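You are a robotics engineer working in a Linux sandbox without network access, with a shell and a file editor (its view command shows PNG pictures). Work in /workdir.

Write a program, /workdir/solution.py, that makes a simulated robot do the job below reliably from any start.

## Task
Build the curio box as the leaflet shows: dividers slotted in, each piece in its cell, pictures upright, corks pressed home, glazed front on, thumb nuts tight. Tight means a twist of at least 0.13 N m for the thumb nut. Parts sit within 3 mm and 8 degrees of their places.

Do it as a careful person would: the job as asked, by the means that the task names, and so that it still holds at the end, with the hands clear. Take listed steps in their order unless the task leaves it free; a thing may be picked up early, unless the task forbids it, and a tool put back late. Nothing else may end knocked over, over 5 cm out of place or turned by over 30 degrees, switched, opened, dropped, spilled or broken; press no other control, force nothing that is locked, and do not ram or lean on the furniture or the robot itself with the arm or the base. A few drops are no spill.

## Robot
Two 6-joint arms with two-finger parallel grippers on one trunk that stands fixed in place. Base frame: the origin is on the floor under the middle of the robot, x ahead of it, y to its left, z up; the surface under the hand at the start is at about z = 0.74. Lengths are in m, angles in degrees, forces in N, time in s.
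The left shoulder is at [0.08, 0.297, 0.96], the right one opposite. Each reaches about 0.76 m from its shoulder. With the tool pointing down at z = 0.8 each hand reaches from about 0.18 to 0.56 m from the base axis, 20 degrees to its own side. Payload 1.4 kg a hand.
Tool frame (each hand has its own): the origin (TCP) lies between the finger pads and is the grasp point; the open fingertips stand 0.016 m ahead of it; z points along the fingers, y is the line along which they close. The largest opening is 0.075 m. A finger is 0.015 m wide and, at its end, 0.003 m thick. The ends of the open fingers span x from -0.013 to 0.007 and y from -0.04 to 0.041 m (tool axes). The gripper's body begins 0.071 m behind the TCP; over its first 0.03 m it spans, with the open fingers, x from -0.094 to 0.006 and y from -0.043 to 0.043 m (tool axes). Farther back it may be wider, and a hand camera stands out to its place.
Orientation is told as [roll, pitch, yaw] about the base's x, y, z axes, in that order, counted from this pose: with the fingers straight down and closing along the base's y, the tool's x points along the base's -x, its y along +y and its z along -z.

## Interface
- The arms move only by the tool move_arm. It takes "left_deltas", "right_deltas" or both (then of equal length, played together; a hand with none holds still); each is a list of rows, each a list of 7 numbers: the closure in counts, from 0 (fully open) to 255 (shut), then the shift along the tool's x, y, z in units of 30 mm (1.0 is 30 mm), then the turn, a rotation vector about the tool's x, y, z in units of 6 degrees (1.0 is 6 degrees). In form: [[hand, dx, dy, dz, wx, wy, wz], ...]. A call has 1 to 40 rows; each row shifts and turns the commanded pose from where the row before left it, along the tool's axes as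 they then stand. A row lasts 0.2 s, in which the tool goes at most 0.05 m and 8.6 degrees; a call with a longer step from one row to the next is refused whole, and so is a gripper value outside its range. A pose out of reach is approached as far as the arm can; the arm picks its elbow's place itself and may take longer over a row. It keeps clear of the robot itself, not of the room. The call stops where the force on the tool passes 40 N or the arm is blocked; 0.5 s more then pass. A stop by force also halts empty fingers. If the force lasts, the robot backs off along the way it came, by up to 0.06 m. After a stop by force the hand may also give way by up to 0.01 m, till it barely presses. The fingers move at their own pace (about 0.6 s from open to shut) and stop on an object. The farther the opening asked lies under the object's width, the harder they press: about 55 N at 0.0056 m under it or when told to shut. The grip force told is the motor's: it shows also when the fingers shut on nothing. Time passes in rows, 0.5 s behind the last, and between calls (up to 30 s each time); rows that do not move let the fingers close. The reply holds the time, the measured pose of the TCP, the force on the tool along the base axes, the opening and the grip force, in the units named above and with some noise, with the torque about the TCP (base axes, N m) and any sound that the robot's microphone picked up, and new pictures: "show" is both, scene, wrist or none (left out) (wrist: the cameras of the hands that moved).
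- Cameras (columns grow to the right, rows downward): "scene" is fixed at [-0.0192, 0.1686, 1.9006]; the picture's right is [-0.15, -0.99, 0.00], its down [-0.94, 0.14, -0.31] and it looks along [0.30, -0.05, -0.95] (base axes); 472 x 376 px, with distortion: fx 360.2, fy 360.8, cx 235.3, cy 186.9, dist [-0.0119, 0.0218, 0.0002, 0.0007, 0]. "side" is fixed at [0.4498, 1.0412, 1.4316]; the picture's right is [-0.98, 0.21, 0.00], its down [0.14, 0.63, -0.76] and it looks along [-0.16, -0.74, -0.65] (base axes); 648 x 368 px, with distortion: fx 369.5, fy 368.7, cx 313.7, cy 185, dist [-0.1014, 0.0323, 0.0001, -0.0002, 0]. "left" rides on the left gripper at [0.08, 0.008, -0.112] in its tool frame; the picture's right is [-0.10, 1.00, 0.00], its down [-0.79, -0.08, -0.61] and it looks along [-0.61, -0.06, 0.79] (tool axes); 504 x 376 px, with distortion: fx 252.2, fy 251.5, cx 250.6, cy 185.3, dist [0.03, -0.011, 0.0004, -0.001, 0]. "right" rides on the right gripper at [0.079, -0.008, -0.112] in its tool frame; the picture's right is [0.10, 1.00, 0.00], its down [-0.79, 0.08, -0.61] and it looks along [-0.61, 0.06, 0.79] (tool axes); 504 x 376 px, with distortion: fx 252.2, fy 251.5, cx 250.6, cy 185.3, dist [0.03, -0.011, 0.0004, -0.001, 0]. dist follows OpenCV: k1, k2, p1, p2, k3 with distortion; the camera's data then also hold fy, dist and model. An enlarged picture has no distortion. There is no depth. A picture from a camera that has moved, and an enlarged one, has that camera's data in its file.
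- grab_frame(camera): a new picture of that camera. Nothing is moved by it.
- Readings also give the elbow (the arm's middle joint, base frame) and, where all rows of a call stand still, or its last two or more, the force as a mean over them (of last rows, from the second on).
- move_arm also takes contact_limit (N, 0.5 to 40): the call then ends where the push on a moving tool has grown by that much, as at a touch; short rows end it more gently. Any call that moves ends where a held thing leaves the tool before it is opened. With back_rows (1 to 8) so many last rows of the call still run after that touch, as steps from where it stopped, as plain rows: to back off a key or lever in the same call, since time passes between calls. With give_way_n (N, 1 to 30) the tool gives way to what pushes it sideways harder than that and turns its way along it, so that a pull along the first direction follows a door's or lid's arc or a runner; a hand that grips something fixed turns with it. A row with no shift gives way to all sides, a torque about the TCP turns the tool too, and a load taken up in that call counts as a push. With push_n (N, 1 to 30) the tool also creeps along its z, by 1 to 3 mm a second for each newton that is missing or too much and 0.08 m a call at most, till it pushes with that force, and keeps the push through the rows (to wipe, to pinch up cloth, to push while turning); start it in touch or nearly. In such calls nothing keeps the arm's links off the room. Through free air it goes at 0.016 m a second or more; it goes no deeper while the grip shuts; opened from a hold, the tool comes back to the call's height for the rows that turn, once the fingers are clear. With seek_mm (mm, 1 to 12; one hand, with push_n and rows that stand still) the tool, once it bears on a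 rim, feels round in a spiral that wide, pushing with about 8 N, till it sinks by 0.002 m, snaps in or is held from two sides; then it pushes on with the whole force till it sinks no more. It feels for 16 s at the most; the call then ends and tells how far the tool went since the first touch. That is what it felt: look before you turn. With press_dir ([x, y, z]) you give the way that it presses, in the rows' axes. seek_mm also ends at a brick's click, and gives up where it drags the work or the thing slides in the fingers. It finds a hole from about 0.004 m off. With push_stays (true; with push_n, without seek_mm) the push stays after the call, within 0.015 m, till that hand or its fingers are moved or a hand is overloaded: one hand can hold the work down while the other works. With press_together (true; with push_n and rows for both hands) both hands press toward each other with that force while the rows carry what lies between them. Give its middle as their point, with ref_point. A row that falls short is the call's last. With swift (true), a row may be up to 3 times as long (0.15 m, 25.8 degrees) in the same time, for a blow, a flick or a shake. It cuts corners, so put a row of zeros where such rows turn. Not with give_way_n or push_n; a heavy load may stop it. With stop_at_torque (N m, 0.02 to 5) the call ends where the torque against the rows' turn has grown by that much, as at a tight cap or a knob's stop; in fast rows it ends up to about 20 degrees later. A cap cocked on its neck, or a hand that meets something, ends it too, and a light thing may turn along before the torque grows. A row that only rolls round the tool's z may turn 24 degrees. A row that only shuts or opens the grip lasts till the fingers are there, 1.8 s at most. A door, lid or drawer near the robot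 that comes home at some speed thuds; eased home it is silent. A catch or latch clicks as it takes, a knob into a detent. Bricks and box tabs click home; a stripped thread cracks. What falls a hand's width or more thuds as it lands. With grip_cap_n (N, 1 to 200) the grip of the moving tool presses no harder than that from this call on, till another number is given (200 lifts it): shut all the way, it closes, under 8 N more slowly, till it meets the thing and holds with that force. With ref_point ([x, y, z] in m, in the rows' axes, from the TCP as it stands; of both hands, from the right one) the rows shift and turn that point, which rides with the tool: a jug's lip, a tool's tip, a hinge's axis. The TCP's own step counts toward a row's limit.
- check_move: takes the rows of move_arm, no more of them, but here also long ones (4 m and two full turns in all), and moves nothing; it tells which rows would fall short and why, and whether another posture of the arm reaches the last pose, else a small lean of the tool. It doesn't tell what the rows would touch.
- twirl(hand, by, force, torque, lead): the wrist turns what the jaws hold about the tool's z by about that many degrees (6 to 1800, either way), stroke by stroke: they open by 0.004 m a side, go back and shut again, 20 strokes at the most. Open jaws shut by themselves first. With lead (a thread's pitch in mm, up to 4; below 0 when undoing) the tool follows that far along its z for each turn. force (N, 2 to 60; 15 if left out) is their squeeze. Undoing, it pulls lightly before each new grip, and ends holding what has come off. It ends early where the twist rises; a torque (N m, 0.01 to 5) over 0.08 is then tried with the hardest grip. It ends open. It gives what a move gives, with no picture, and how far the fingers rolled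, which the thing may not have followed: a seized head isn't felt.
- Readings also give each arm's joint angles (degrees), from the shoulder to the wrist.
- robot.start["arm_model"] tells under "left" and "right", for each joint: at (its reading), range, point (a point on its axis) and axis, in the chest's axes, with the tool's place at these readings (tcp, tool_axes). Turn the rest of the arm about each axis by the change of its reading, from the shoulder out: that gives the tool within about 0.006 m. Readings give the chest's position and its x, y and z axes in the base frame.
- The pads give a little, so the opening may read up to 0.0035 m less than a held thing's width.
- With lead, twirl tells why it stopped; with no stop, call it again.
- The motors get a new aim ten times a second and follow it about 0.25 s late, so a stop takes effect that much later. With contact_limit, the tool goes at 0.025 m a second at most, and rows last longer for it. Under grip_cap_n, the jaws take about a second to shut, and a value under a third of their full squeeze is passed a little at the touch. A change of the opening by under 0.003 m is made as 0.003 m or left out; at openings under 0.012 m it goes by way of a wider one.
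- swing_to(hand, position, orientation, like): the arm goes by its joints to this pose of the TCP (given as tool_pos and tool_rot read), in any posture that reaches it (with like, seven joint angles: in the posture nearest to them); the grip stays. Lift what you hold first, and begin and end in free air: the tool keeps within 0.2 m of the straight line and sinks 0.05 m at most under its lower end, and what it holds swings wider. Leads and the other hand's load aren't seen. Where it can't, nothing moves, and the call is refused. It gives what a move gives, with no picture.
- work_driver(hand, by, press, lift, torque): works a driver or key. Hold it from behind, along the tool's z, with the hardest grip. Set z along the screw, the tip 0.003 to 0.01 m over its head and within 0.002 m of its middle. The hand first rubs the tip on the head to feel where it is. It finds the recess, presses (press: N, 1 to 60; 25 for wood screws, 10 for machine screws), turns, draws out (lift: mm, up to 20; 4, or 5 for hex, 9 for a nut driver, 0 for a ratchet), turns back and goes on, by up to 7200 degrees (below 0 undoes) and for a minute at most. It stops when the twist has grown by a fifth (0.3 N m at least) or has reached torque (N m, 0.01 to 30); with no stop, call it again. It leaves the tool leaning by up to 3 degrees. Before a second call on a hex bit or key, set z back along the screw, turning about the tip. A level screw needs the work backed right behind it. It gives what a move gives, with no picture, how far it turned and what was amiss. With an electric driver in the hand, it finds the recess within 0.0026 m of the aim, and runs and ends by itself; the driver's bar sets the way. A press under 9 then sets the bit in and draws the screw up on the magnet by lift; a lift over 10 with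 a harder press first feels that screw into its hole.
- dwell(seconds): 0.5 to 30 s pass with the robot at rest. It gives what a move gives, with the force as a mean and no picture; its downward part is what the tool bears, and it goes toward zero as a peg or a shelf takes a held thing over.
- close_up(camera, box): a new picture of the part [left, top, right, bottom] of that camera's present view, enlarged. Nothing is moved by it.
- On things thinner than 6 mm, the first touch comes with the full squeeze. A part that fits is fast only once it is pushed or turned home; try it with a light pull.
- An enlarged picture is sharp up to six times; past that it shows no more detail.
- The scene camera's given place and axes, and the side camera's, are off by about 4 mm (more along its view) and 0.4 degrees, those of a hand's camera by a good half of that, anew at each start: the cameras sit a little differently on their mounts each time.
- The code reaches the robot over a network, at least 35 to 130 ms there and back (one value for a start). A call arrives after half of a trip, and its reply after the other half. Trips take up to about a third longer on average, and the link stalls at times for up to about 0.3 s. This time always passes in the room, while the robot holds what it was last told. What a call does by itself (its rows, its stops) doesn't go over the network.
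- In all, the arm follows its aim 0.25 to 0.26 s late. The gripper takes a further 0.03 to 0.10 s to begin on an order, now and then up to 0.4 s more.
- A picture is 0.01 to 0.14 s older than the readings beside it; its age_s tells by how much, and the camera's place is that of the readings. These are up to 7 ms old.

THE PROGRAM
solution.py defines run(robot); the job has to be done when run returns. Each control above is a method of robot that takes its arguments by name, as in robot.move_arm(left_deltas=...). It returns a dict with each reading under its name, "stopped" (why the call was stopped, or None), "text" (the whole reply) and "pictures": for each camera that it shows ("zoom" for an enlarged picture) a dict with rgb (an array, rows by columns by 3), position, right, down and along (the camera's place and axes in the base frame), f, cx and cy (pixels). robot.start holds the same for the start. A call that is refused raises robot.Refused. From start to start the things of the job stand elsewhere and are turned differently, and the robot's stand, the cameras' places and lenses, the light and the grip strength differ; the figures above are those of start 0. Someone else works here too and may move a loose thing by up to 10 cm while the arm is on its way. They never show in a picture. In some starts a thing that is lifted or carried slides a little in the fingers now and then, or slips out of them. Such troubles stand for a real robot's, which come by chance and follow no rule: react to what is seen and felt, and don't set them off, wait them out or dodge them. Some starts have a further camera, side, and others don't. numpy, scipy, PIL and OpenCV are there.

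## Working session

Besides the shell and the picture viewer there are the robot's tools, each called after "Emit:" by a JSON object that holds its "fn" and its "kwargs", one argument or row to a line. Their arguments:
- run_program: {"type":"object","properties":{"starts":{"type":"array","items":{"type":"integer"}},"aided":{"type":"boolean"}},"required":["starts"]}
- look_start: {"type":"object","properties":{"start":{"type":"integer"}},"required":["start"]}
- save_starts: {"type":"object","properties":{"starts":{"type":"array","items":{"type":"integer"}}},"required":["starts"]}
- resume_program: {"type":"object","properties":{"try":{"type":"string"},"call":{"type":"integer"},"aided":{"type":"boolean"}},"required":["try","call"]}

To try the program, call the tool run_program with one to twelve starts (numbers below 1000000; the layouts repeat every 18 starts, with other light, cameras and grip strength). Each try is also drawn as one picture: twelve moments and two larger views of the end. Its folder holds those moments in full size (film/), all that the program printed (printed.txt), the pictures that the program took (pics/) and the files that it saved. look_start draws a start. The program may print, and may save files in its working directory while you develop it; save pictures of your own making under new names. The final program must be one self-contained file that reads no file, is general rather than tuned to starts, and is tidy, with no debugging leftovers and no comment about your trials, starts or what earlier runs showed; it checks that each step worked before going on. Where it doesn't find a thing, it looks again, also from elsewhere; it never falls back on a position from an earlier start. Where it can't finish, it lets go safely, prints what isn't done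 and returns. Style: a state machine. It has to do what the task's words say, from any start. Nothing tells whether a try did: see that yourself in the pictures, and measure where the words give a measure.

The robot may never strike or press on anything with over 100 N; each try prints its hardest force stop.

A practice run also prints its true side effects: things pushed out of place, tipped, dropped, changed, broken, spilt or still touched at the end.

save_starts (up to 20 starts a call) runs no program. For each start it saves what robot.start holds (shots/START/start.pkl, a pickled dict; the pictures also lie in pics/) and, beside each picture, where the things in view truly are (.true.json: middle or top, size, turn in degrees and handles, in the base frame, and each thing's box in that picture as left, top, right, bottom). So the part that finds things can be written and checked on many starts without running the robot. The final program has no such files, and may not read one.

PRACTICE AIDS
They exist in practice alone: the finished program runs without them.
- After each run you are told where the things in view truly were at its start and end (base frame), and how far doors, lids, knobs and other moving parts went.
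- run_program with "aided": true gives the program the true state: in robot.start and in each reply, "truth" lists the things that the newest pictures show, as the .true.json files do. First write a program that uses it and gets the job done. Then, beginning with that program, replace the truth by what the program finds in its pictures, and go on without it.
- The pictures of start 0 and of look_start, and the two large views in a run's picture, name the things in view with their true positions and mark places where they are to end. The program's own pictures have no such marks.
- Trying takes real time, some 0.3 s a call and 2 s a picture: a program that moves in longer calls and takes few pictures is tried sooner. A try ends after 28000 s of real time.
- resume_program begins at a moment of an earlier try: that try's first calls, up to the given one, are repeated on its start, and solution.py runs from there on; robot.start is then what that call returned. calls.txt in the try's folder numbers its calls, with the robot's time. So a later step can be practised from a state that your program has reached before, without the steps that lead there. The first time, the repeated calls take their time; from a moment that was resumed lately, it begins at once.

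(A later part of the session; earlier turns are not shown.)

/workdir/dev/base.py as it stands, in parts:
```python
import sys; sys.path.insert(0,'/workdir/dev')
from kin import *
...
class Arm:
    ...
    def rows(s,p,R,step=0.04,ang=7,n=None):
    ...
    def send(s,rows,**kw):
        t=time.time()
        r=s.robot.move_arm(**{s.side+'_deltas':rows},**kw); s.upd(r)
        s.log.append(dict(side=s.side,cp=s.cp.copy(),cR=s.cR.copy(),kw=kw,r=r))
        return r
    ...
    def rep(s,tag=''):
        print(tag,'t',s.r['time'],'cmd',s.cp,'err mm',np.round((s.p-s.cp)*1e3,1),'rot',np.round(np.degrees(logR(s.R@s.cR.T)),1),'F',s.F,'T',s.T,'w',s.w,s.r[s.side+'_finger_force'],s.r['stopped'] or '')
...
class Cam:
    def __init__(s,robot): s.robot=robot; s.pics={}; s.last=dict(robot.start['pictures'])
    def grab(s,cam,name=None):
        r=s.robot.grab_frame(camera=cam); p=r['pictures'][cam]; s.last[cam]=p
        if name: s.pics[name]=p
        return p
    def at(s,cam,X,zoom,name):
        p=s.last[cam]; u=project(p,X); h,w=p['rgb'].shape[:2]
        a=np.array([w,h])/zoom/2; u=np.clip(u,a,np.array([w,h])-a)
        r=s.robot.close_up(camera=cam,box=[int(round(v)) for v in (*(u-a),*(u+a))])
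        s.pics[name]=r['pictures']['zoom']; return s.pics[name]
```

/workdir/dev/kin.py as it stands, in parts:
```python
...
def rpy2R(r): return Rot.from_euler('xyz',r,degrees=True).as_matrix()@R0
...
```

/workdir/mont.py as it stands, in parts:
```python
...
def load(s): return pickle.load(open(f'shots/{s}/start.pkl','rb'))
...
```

Emit:
{"fn": "run_program", "kwargs": {
  "starts": [11],
  "aided": true
}}

```text
start 11: the program ran to its end; ended at 30 s after 48 calls; force stops 0; side effects: none; picture: runs/004_start11/film.png
truly, at the start (base frame, m): black curio case middle [0.384, 0.129, 0.769], turned -91.0 degrees; long divider middle [0.561, -0.233, 0.762], turned -89.0 degrees; short divider middle [0.526, -0.154, 0.762], turned -89.0 degrees; short divider middle [0.528, -0.314, 0.762], turned -89.0 degrees; short divider middle [0.493, -0.234, 0.762], turned -89.0 degrees; red pigment jar middle [0.263, 0.266, 0.751], turned -52.0 degrees; blue pigment jar middle [0.397, -0.352, 0.751], turned 60.0 degrees; green pigment jar middle [0.384, -0.082, 0.751], turned -3.0 degrees; red cotton reel middle [0.301, -0.177, 0.755], turned -61.0 degrees; black cotton reel middle [0.423, -0.294, 0.755], turned 72.0 degrees; fish picture block middle [0.435, -0.056, 0.753], turned -177.0 degrees; bee picture block middle [0.328, -0.247, 0.753], turned 150.0 degrees; watch picture block middle [0.266, 0.019, 0.753], turned -80.0 degrees; glazed front middle [0.318, 0.461, 0.753], turned -84.0 degrees; cork stopper middle [0.249, 0.17, 0.748], turned 129.0 degrees; cork stopper middle [0.383, -0.163, 0.748], turned -6.0 degrees
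truly, at the end (base frame, m): black curio case middle [0.384, 0.129, 0.769], turned -91.0 degrees; long divider middle [0.561, -0.233, 0.762], turned -89.0 degrees; short divider middle [0.526, -0.154, 0.762], turned -89.0 degrees; short divider middle [0.528, -0.314, 0.762], turned -89.0 degrees; short divider middle [0.493, -0.234, 0.762], turned -89.0 degrees; red pigment jar middle [0.263, 0.266, 0.751], turned -52.0 degrees; blue pigment jar middle [0.397, -0.352, 0.751], turned 60.0 degrees; green pigment jar middle [0.384, -0.082, 0.751], turned -3.0 degrees; red cotton reel middle [0.301, -0.177, 0.755], turned -61.0 degrees; black cotton reel middle [0.423, -0.294, 0.755], turned 72.0 degrees; fish picture block middle [0.435, -0.056, 0.753], turned -177.0 degrees; bee picture block middle [0.328, -0.247, 0.753], turned 150.0 degrees; watch picture block middle [0.266, 0.019, 0.753], turned -80.0 degrees; glazed front middle [0.318, 0.461, 0.753], turned -84.0 degrees; cork stopper middle [0.249, 0.17, 0.748], turned 129.0 degrees; cork stopper middle [0.383, -0.163, 0.748], turned -6.0 degrees
case t 4.0 cmd [0.404 0.129 0.889] err mm [-53.6 -83.2  45.5] rot [ 1.4 -0.7  0.1] F [3.3 3.8 1.3] T [ 0.08 -0.02 -0.02] w 0.075 0.0 
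6 zooms 2.14827036857605
greenjar t 6.9 cmd [ 0.384 -0.082  0.831] err mm [-55.9 -84.8  42.7] rot [0. 0. 0.] F [3.2 1.2 0.3] T [-0.05 -0.04  0.01] w 0.075 0.0 
redreel t 8.8 cmd [ 0.301 -0.177  0.835] err mm [-55.5 -85.4  42.7] rot [-0.2 -0.   0.3] F [ 2.9 -0.7  0.8] T [0.01 0.04 0.01] w 0.075 0.0 
fishblock t 10.8 cmd [ 0.435 -0.056  0.833] err mm [-56.  -86.1  43.4] rot [ 0.3 -0.6  0.2] F [-2.2 -1.5  0.2] T [-0.04 -0.05  0.01] w 0.075 0.1 
beeblock t 13.1 cmd [ 0.328 -0.247  0.833] err mm [-57.7 -87.   42. ] rot [-0.4  0.3  0.1] F [ 0.4 -0.6  0.4] T [-0.07  0.05 -0.01] w 0.075 0.0 
watchblock t 15.5 cmd [0.266 0.019 0.833] err mm [-58.5 -84.5  44. ] rot [1.  0.  0.3] F [-0.8 -0.8 -0.7] T [ 0.04 -0.01  0.  ] w 0.075 0.0 
cork t 17.8 cmd [ 0.363 -0.163  0.808] err mm [-56.1 -85.6  43.5] rot [ 0.1 -0.2 -0.2] F [ 0.2  0.2 -0.3] T [ 0.    0.   -0.02] w 0.075 0.0 
div t 19.8 cmd [ 0.463 -0.234  0.832] err mm [-57.1 -84.9  42.7] rot [-0.  -0.4 -0.2] F [-1.4  0.5 -0.5] T [-0.04  0.01 -0.05] w 0.075 0.0 
front t 21.9 cmd [0.318 0.461 0.843] err mm [0.5 3.2 2.9] rot [ 0.5 -0.2 -0.1] F [-0.8  0.9  1. ] T [0.   0.04 0.  ] w 0.075 0.0 
nut t 23.9 cmd [0.47  0.45  0.805] err mm [-1.7  1.7  1.3] rot [ 0.2 -0.1 -0.1] F [-3.2 -0.2  0.2] T [ 0.05  0.01 -0.04] w 0.075 0.0 
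real 25.235018730163574
```

```bash
cd /workdir; cat > dev/sheet.py <<'E'
import pickle,cv2,numpy as np,sys
def sheet(items,out,cols=3,size=(504,376)):
    ims=[]
    for n,im in items:
        im=cv2.resize(np.ascontiguousarray(im[:,:,::-1]),size,interpolation=cv2.INTER_CUBIC); cv2.putText(im,str(n),(4,16),0,0.55,(0,0,0),3); cv2.putText(im,str(n),(4,16),0,0.55,(0,255,255),1); ims.append(im)
    while len(ims)%cols: ims.append(np.zeros_like(ims[0]))
    cv2.imwrite(out,np.vstack([np.hstack(ims[i:i+cols]) for i in range(0,len(ims),cols)]))
if __name__=='__main__':
    P=pickle.load(open(sys.argv[1],'rb')); ks=list(P)
    for i in range(0,len(ks),12): sheet([(k,P[k]['rgb']) for k in ks[i:i+12]],f'/workdir/v/s{i//12}.png')
    print(len(ks))
E
python3 dev/sheet.py $(ls -d runs/* | tail -1)/pics.pkl
```

```text
35
```

View /workdir/v/s0.png

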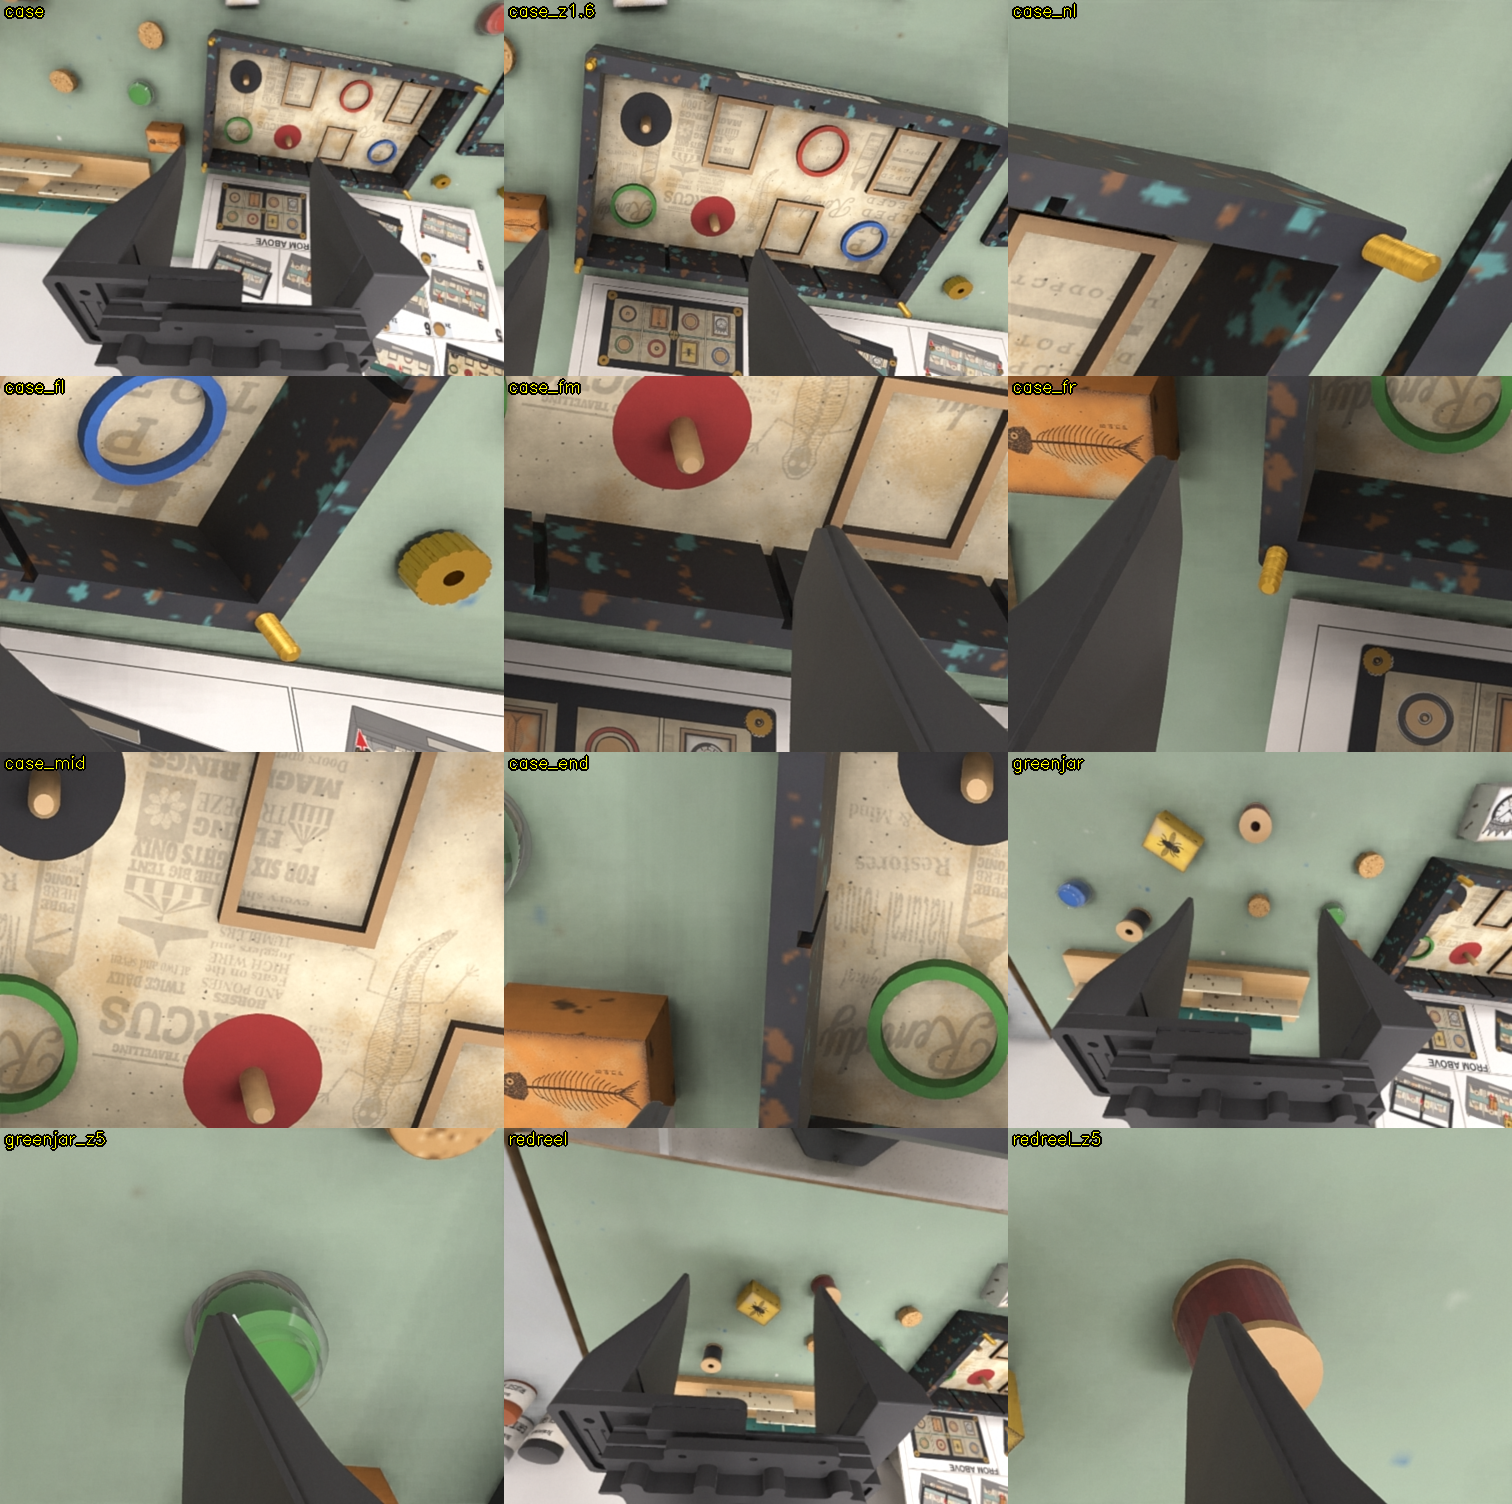

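View /workdir/v/s1.png

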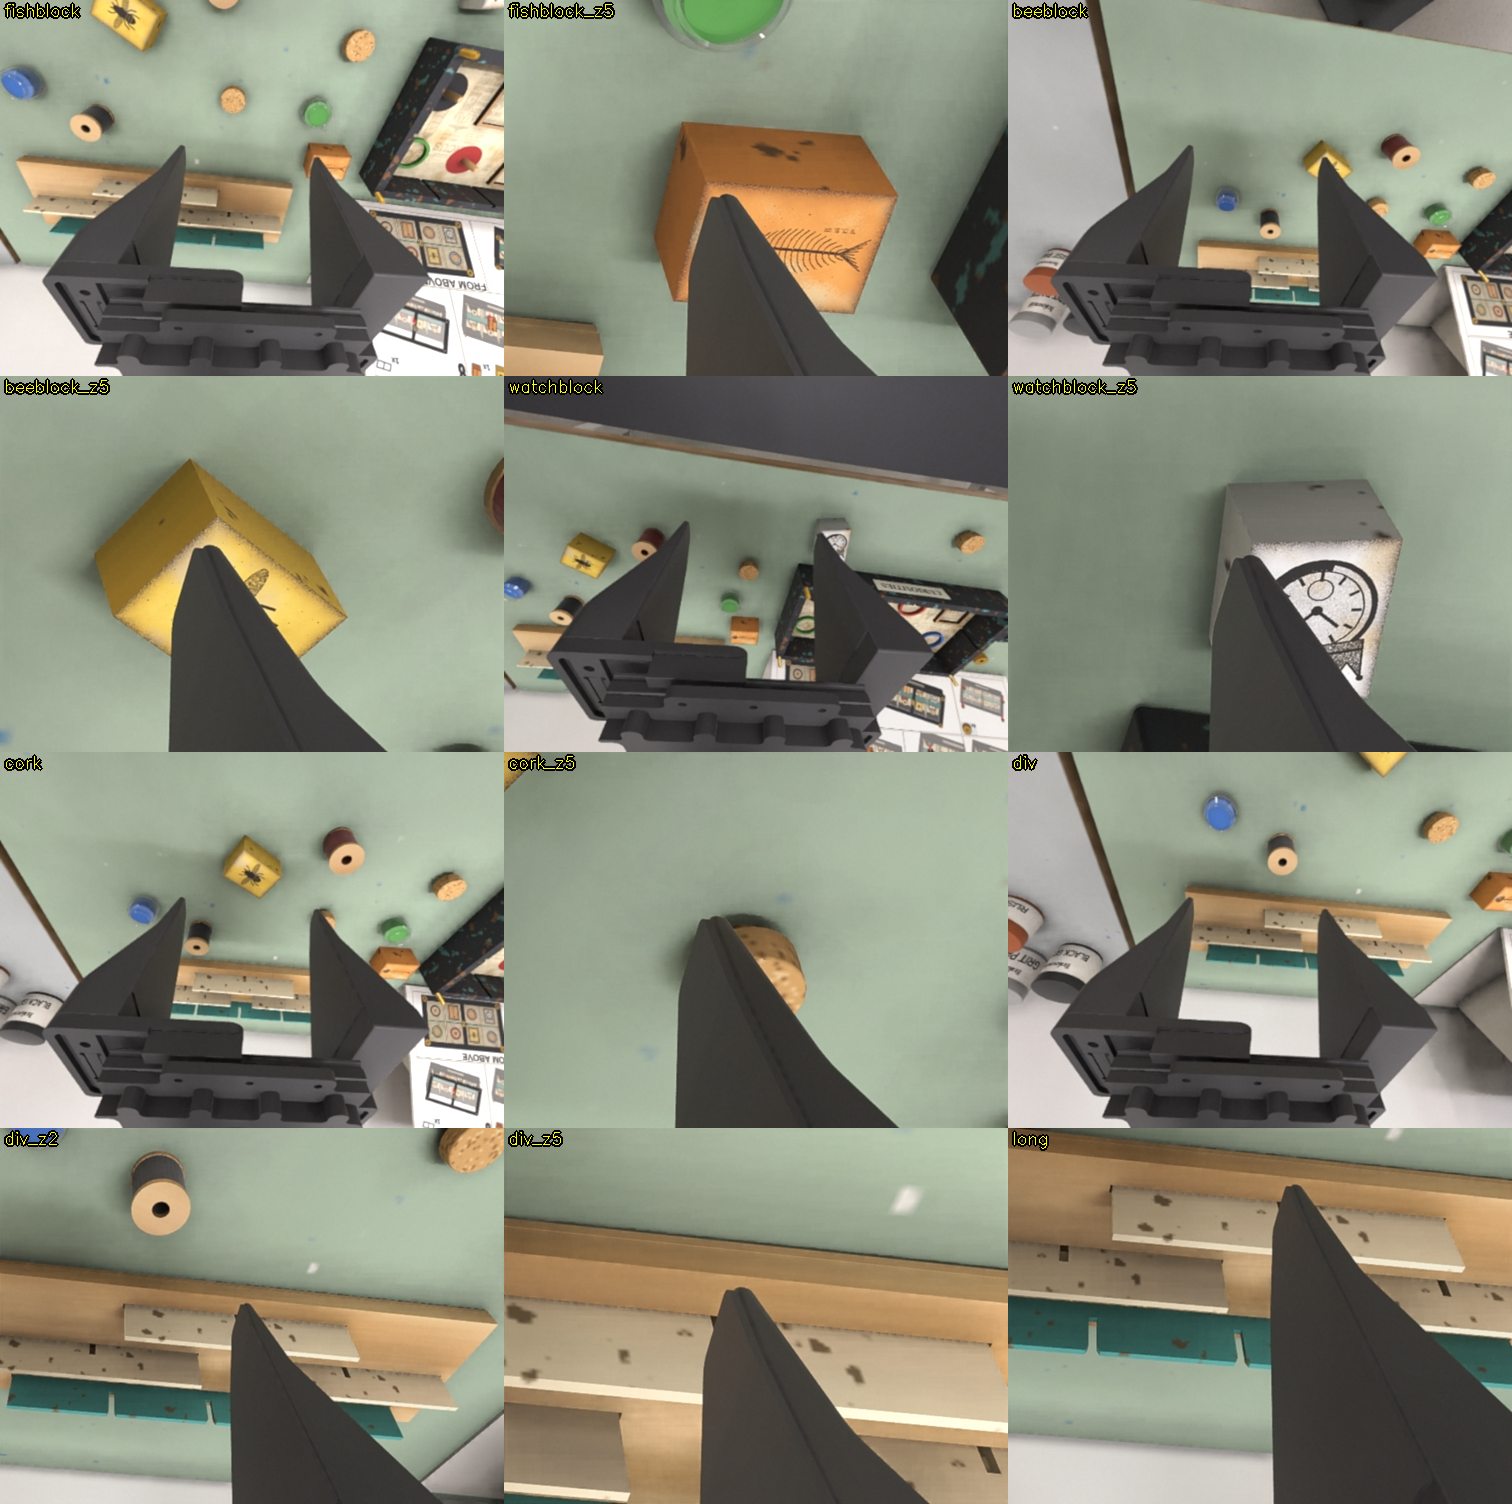

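View /workdir/v/s2.png

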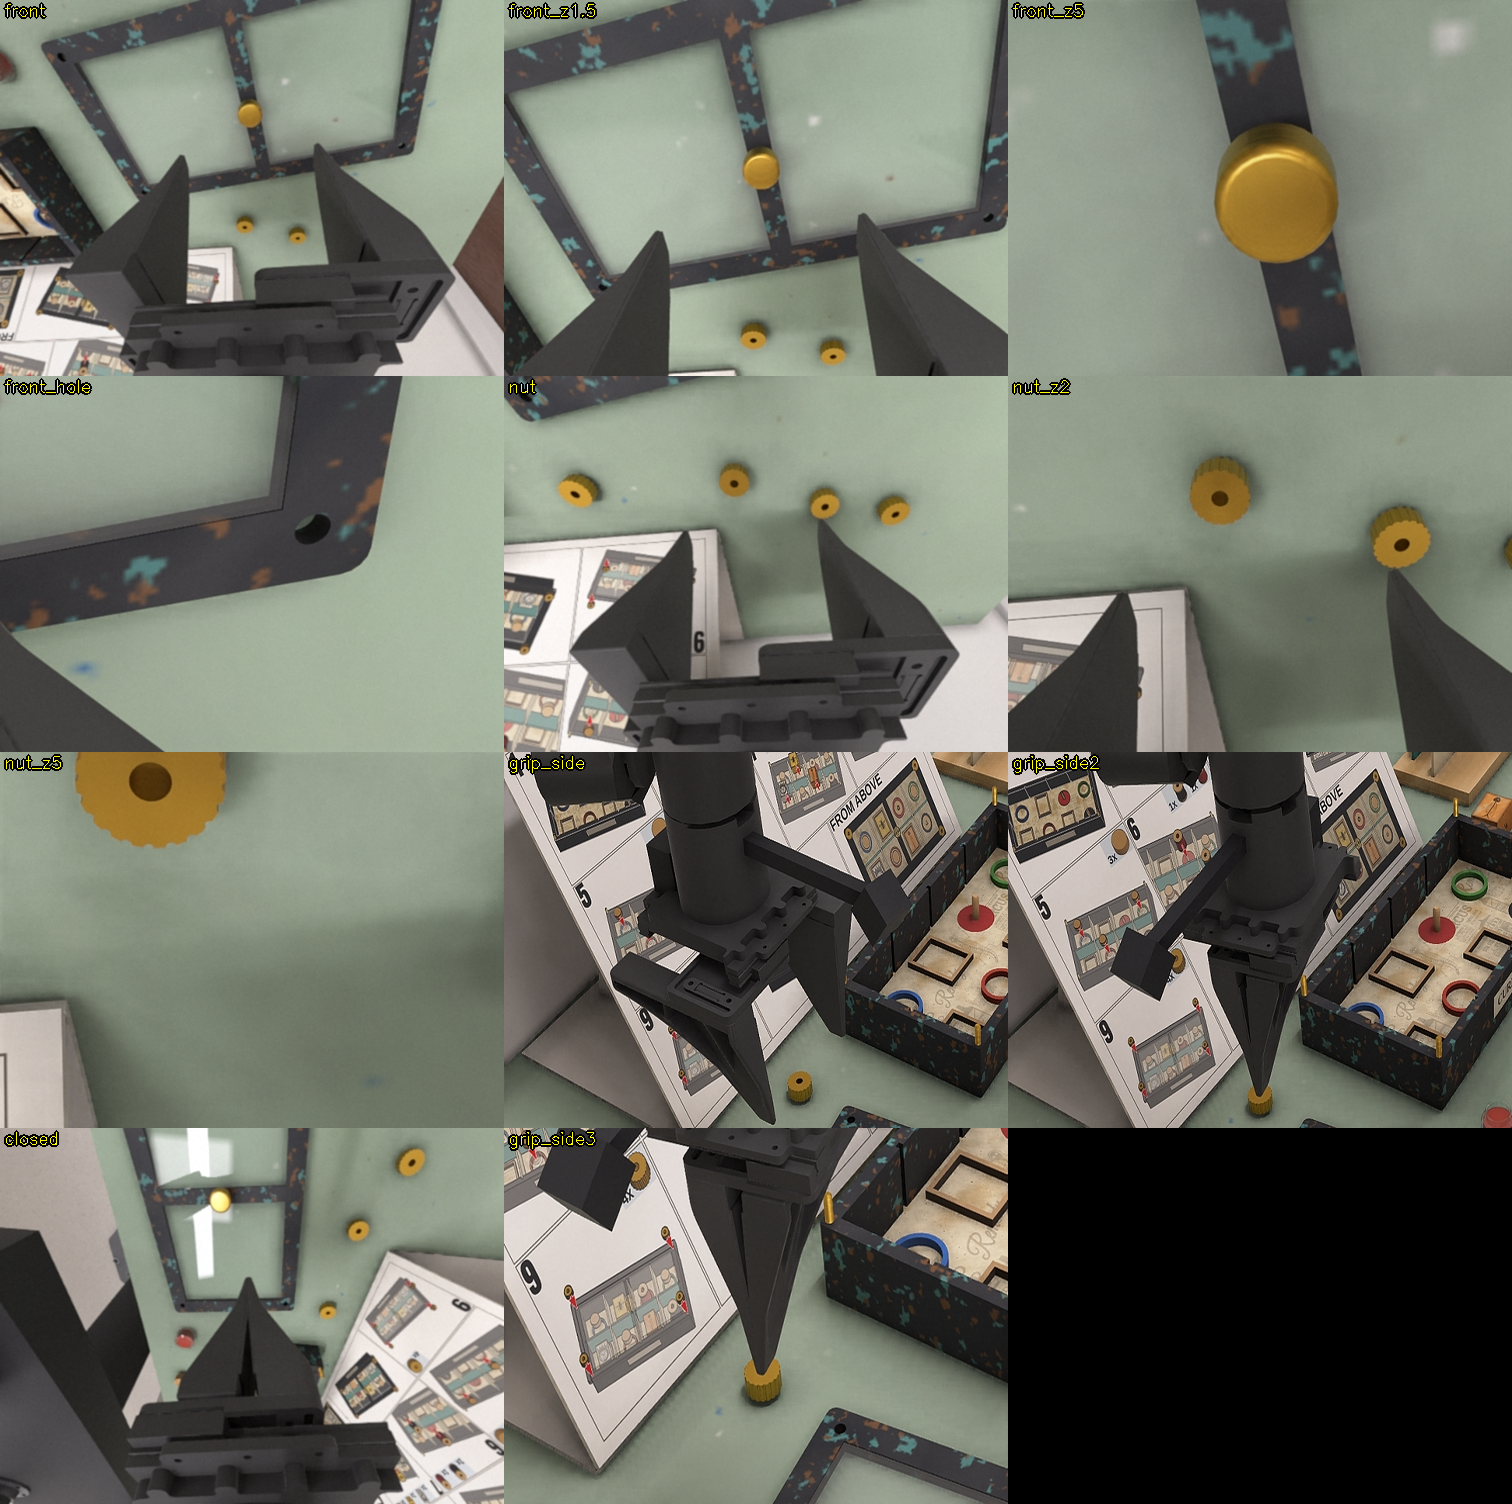

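```bash
cd /workdir; ls runs/004_start11/pics | grep -c true; python3 -c "
import json,glob,collections
S=collections.OrderedDict()
for f in sorted(glob.glob('runs/004_start11/pics/*.true.json'))+sorted(glob.glob('shots/*/pics/*.true.json')):
    j=json.load(open(f))
    for t in j['things']: S.setdefault(t['name'],(f,t))
    for k in j:
        if k not in('things','time_s'): print(k)
for k,v in S.items(): print(k,v)
"; cat runs/004_start11/calls.txt | head -5; cat runs/004_start11/pics/010*json | head -c 1500
```

```text
0
black curio case ('shots/0/pics/000_left.true.json', {'name': 'black curio case', 'centre': [0.34, 0.237, 0.769], 'size': [0.271, 0.143, 0.058], 'yaw': -96.0, 'tilt': 0, 'foot_top_z': [0.74, 0.797], 'box': [119, 26, 354, 151]})
long divider ('shots/0/pics/000_left.true.json', {'name': 'long divider', 'centre': [0.501, -0.095, 0.762], 'size': [0.258, 0.003, 0.035], 'yaw': -90.0, 'tilt': 0, 'foot_top_z': [0.745, 0.78], 'box': [-10, 185, 139, 203]})
short divider ('shots/0/pics/000_left.true.json', {'name': 'short divider', 'centre': [0.467, -0.015, 0.762], 'size': [0.13, 0.003, 0.035], 'yaw': -90.0, 'tilt': 0, 'foot_top_z': [0.745, 0.78], 'box': [59, 170, 141, 185]})
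red pigment jar ('shots/0/pics/000_left.true.json', {'name': 'red pigment jar', 'centre': [0.199, 0.138, 0.751], 'size': [0.028, 0.028, 0.023], 'yaw': -116.0, 'tilt': 0, 'foot_top_z': [0.74, 0.763]})
blue pigment jar ('shots/0/pics/000_left.true.json', {'name': 'blue pigment jar', 'centre': [0.271, -0.177, 0.751], 'size': [0.028, 0.028, 0.023], 'yaw': -17.0, 'tilt': 0, 'foot_top_z': [0.74, 0.763]})
green pigment jar ('shots/0/pics/000_left.true.json', {'name': 'green pigment jar', 'centre': [0.293, -0.305, 0.751], 'size': [0.028, 0.028, 0.023], 'yaw': -122.0, 'tilt': 0, 'foot_top_z': [0.74, 0.763]})
red cotton reel ('shots/0/pics/000_left.true.json', {'name': 'red cotton reel', 'centre': [0.189, 0.007, 0.755], 'size': [0.025, 0.025, 0.03], 'yaw': 137.0, 'tilt': 0, 'foot_top_z': [0.74, 0.77]})
black cotton reel ('shots/0/pics/000_left.true.json', {'name': 'black cotton reel', 'centre': [0.343, -0.164, 0.755], 'size': [0.025, 0.025, 0.03], 'yaw': -175.0, 'tilt': 0, 'foot_top_z': [0.74, 0.77]})
fish picture block ('shots/0/pics/000_left.true.json', {'name': 'fish picture block', 'centre': [0.322, 0.033, 0.753], 'size': [0.03, 0.04, 0.026], 'yaw': -164.0, 'tilt': 0, 'foot_top_z': [0.74, 0.766], 'box': [70, 69, 117, 105]})
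bee picture block ('shots/0/pics/000_left.true.json', {'name': 'bee picture block', 'centre': [0.585, -0.002, 0.753], 'size': [0.03, 0.04, 0.026], 'yaw': 110.0, 'tilt': 0, 'foot_top_z': [0.74, 0.766]})
watch picture block ('shots/0/pics/000_left.true.json', {'name': 'watch picture block', 'centre': [0.367, -0.059, 0.753], 'size': [0.03, 0.04, 0.026], 'yaw': -81.0, 'tilt': 0, 'foot_top_z': [0.74, 0.766], 'box': [23, 103, 71, 138]})
glazed front ('shots/0/pics/000_left.true.json', {'name': 'glazed front', 'centre': [0.285, 0.56, 0.753], 'size': [0.285, 0.157, 0.027], 'yaw': -90.0, 'tilt': 0, 'foot_top_z': [0.74, 0.767], 'box': [359, -8, 510, 97]})
cork stopper ('shots/0/pics/000_left.true.json', {'name': 'cork stopper', 'centre': [0.211, 0.083, 0.748], 'size': [0.023, 0.023, 0.016], 'yaw': -7.0, 'tilt': 0, 'foot_top_z': [0.74, 0.756], 'box': [87, -8, 107, -2]})
1 2.2 s move_arm
2 4.0 s move_arm
3 4.1 s grab_frame
4 4.2 s close_up
5 4.3 s close_up
{"position": [0.2693, 0.0354, 1.0453], "right": [-0.101, 0.9947, 0.0221], "down": [0.7795, 0.0652, 0.623], "along": [0.6183, 0.0802, -0.7818], "f": 1264.8, "cx": 496.6, "cy": 552.5, "age_s": 0.041}
```

```bash
cd /workdir; cat > dev/ak.py <<'E'
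import numpy as np
from scipy.spatial.transform import Rotation as Rot
def rv(v): return Rot.from_rotvec(v).as_matrix()
def logR(R): return Rot.from_matrix(R).as_rotvec()
def Rx(a): c,s=np.cos(a),np.sin(a); return np.array([[1,0,0],[0,c,-s],[0,s,c]])
def Ry(a): c,s=np.cos(a),np.sin(a); return np.array([[c,0,s],[0,1,0],[-s,0,c]])
def Rz(a): c,s=np.cos(a),np.sin(a); return np.array([[c,-s,0],[s,c,0],[0,0,1]])
R0=np.diag([-1.,1,-1])
Y0={'left':.3,'right':-.3}
L1=.264; L2=np.hypot(.245,.06); A2=np.arctan2(.06,.245); L3=.074; TZ=.1663; TX=.044
TOOL=np.array([[0,0,1],[0,1,0],[-1,0,0.]])
def fk(side,q):
    # q: azimuth, shoulder, elbow(90 ref), wrist pitch, wrist yaw (0 ref), roll
    R=Rz(q[0]); p=np.array([.06,Y0[side],.96])+R@[.02,0,0]
    R=R@Ry(q[1]); p=p+R@[0,0,L1]
    R=R@Ry(q[2]-np.pi/2); p=p+R@[.245,0,.06]
    R=R@Ry(q[3]); p=p+R@[L3,0,0]
    R=R@Rz(-q[4])@Rx(q[5])@TOOL
    return p+R@[TX,0,TZ],R
LO=np.radians([-148,-88,2,-88,-88,-118]); HI=np.radians([148,118,175,88,88,118])
def ik(side,p,R):
    W=p-R@[TX,0,TZ]-np.array([.06,Y0[side],.96])
    q0=np.arctan2(W[1],W[0]); M=Rz(-q0)@R@TOOL.T; z=M[:,0]
    q4=-np.arcsin(np.clip(z[1],-1,1)); pitch=np.arctan2(-z[2],z[0])
    N=(Ry(pitch)@Rz(-q4)).T@M; q5=np.arctan2(N[2,1],N[1,1])
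    x=np.hypot(W[0],W[1])-.02-L3*np.cos(pitch); h=W[2]+L3*np.sin(pitch); d=np.hypot(x,h)
    if d>=L1+L2: return None
    q1=np.pi/2-np.arctan2(h,x)-np.arccos((L1*L1+d*d-L2*L2)/(2*L1*d))
    q2=np.pi-np.arccos((L1*L1+L2*L2-d*d)/(2*L1*L2))+A2
    return np.array([q0,q1,q2,pitch-q1-q2+np.pi/2,q4,q5])
def ok(q,m=3): return q is not None and (q>LO+np.radians(m)).all() and (q<HI-np.radians(m)).all() and q[2]>np.radians(28)
def qread(side,r):
    q=np.radians(np.array(r[side+'_joint angles'])[[0,1,3,4,5,6]]); q[4]-=np.pi/2
    return q*([-1,1,1,1,-1,-1] if side=='left' else 1)
def pose(lean,yaw,az=None):
    return Rz(np.radians(yaw))@Ry(-np.radians(lean))@R0
E
cat > dev/t2.py <<'E'
import sys; sys.path.insert(0,'/workdir/dev')
from ak import *; from kin import rpy2R
import pickle
np.set_printoptions(precision=4,suppress=True,linewidth=160)
for st in (0,5,8):
  d=pickle.load(open(f'/workdir/shots/{st}/start.pkl','rb'))
  for side in ('left','right'):
    q=qread(side,d); p,R=fk(side,q); print(p-d[side+'_tool_pos'],np.degrees(logR(R@rpy2R(d[side+'_tool_rot']).T)),np.degrees(ik(side,p,R)-q))
q=np.array([.3,.5,1.2,.7,.4,-1]); print(ik('left',*fk('left',q))-q)
E
python3 dev/t2.py
cat > solution.py <<'E'
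import sys; sys.path.insert(0,'/workdir/dev')
from base import *
import ak
def jgo(A,p,R,still=1):
    q0=ak.ik(A.side,A.cp,A.cR); q1=ak.ik(A.side,p,R)
    n=max(1,int(np.ceil(np.abs(q1-q0).max()/np.radians(6)))); rows=[]
    for i in range(1,n+1):
        pp,RR=ak.fk(A.side,q0+(q1-q0)*i/n); pp[2]=max(pp[2],min(A.cp[2],p[2])-0.0) if i<n else pp[2]
        rows+=A.rows(pp,RR,0.048,8.4)
    rows+=[[A.hand,0,0,0,0,0,0]]*still
    for i in range(0,len(rows),40): A.send(rows[i:i+40])
def run(robot):
    log=[]; rng=np.random.default_rng(1)
    L=Arm(robot,'left',log); R=Arm(robot,'right',log); C=Cam(robot)
    T={}
    for t in robot.start['truth']: T.setdefault(t['name'],t)
    t0=time.time()
    park={'left':(np.array([0.10,0.55,1.0]),ak.pose(0,80)),'right':(np.array([0.10,-0.55,1.0]),ak.pose(0,-80))}
    jgo(L,*park['left']); jgo(R,*park['right']); L.rep(); R.rep()
    C.grab('scene','scene')
    c=np.array(T['black curio case']['centre'])
    for i,o in enumerate([(0,-.07,0),(0,.07,0)]): C.at('scene',c+o,6,f'scene_case{i}')
    C.at('scene',c+[.16,.08,.1],2.5,'scene_leaf')
    if 'side' in C.last: C.grab('side','side'); C.at('side',c+[.16,.08,.1],2.5,'side_leaf')
    data=[]
    for A in (L,R):
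        k=0; tries=0
        while k<16 and tries<5000:
            tries+=1
            yaw=rng.uniform(-100,100); lean=rng.uniform(0,35); Rt=ak.pose(lean,yaw)@rv([rng.normal()*.05,0,0])
            z=rng.uniform(.85,.93); look=Rt@np.array([-.45,0,.89]); cam=c+[rng.normal()*.02,rng.normal()*.03,0]
            off=Rt@np.array([.08,0,-.112]); h=z+off[2]-.76
            p=cam-look*h/-look[2]-off; p[2]=z
            if p[0]>c[0]+.01 or p[0]<.24 or z+off[2]<.92: continue
            if p[0]+off[0]<.2: continue
            if not ak.ok(ak.ik(A.side,p,Rt),8): continue
            jgo(A,p,Rt,2); A.rep(f'{A.side}{k}')
            if np.linalg.norm(A.p-A.cp)>.015: A.cp=A.p.copy(); A.cR=A.R.copy()
            full=C.grab(A.side,f'{A.side}{k}'); zs=[C.at(A.side,c,1.6,f'{A.side}{k}z')]
            if k<2:
                for j,o in enumerate([(-.04,-.1),(-.04,0),(-.04,.1),(.04,-.1),(.04,0),(.04,.1)]): zs.append(C.at(A.side,c+[*o,0],3.5,f'{A.side}{k}z{j}'))
            data.append(dict(side=A.side,r={a:b for a,b in A.r.items() if a!='pictures'},full=full,zs=zs,cp=A.cp.copy(),cR=A.cR.copy()))
            k+=1
        jgo(A,*park[A.side])
    pickle.dump(C.pics,open('pics.pkl','wb')); pickle.dump((T,data),open('data.pkl','wb'))
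    print('real',time.time()-t0)
E
```

```text
[-0.0002 -0.0003  0.    ] [ 0.0208  0.062  -0.0002] [-0. -0.  0.  0. -0. -0.]
[-0.0002 -0.0002  0.    ] [ 0.0796 -0.0167 -0.0025] [ 0. -0.  0. -0.  0.  0.]
[ 0.      0.0001 -0.    ] [0.0331 0.0457 0.0009] [ 0. -0.  0. -0. -0. -0.]
[ 0.0002 -0.0004 -0.    ] [-0.0161  0.0122  0.0004] [ 0. -0.  0. -0. -0.  0.]
[ 0.0005 -0.0003 -0.0002] [-0.0041 -0.0811 -0.099 ] [ 0.  0.  0. -0.  0. -0.]
[-0.0002 -0.0002 -0.0001] [ 0.0205 -0.0016 -0.0024] [ 0.  0.  0. -0. -0.  0.]
[ 0. -0.  0. -0.  0.  0.]
```

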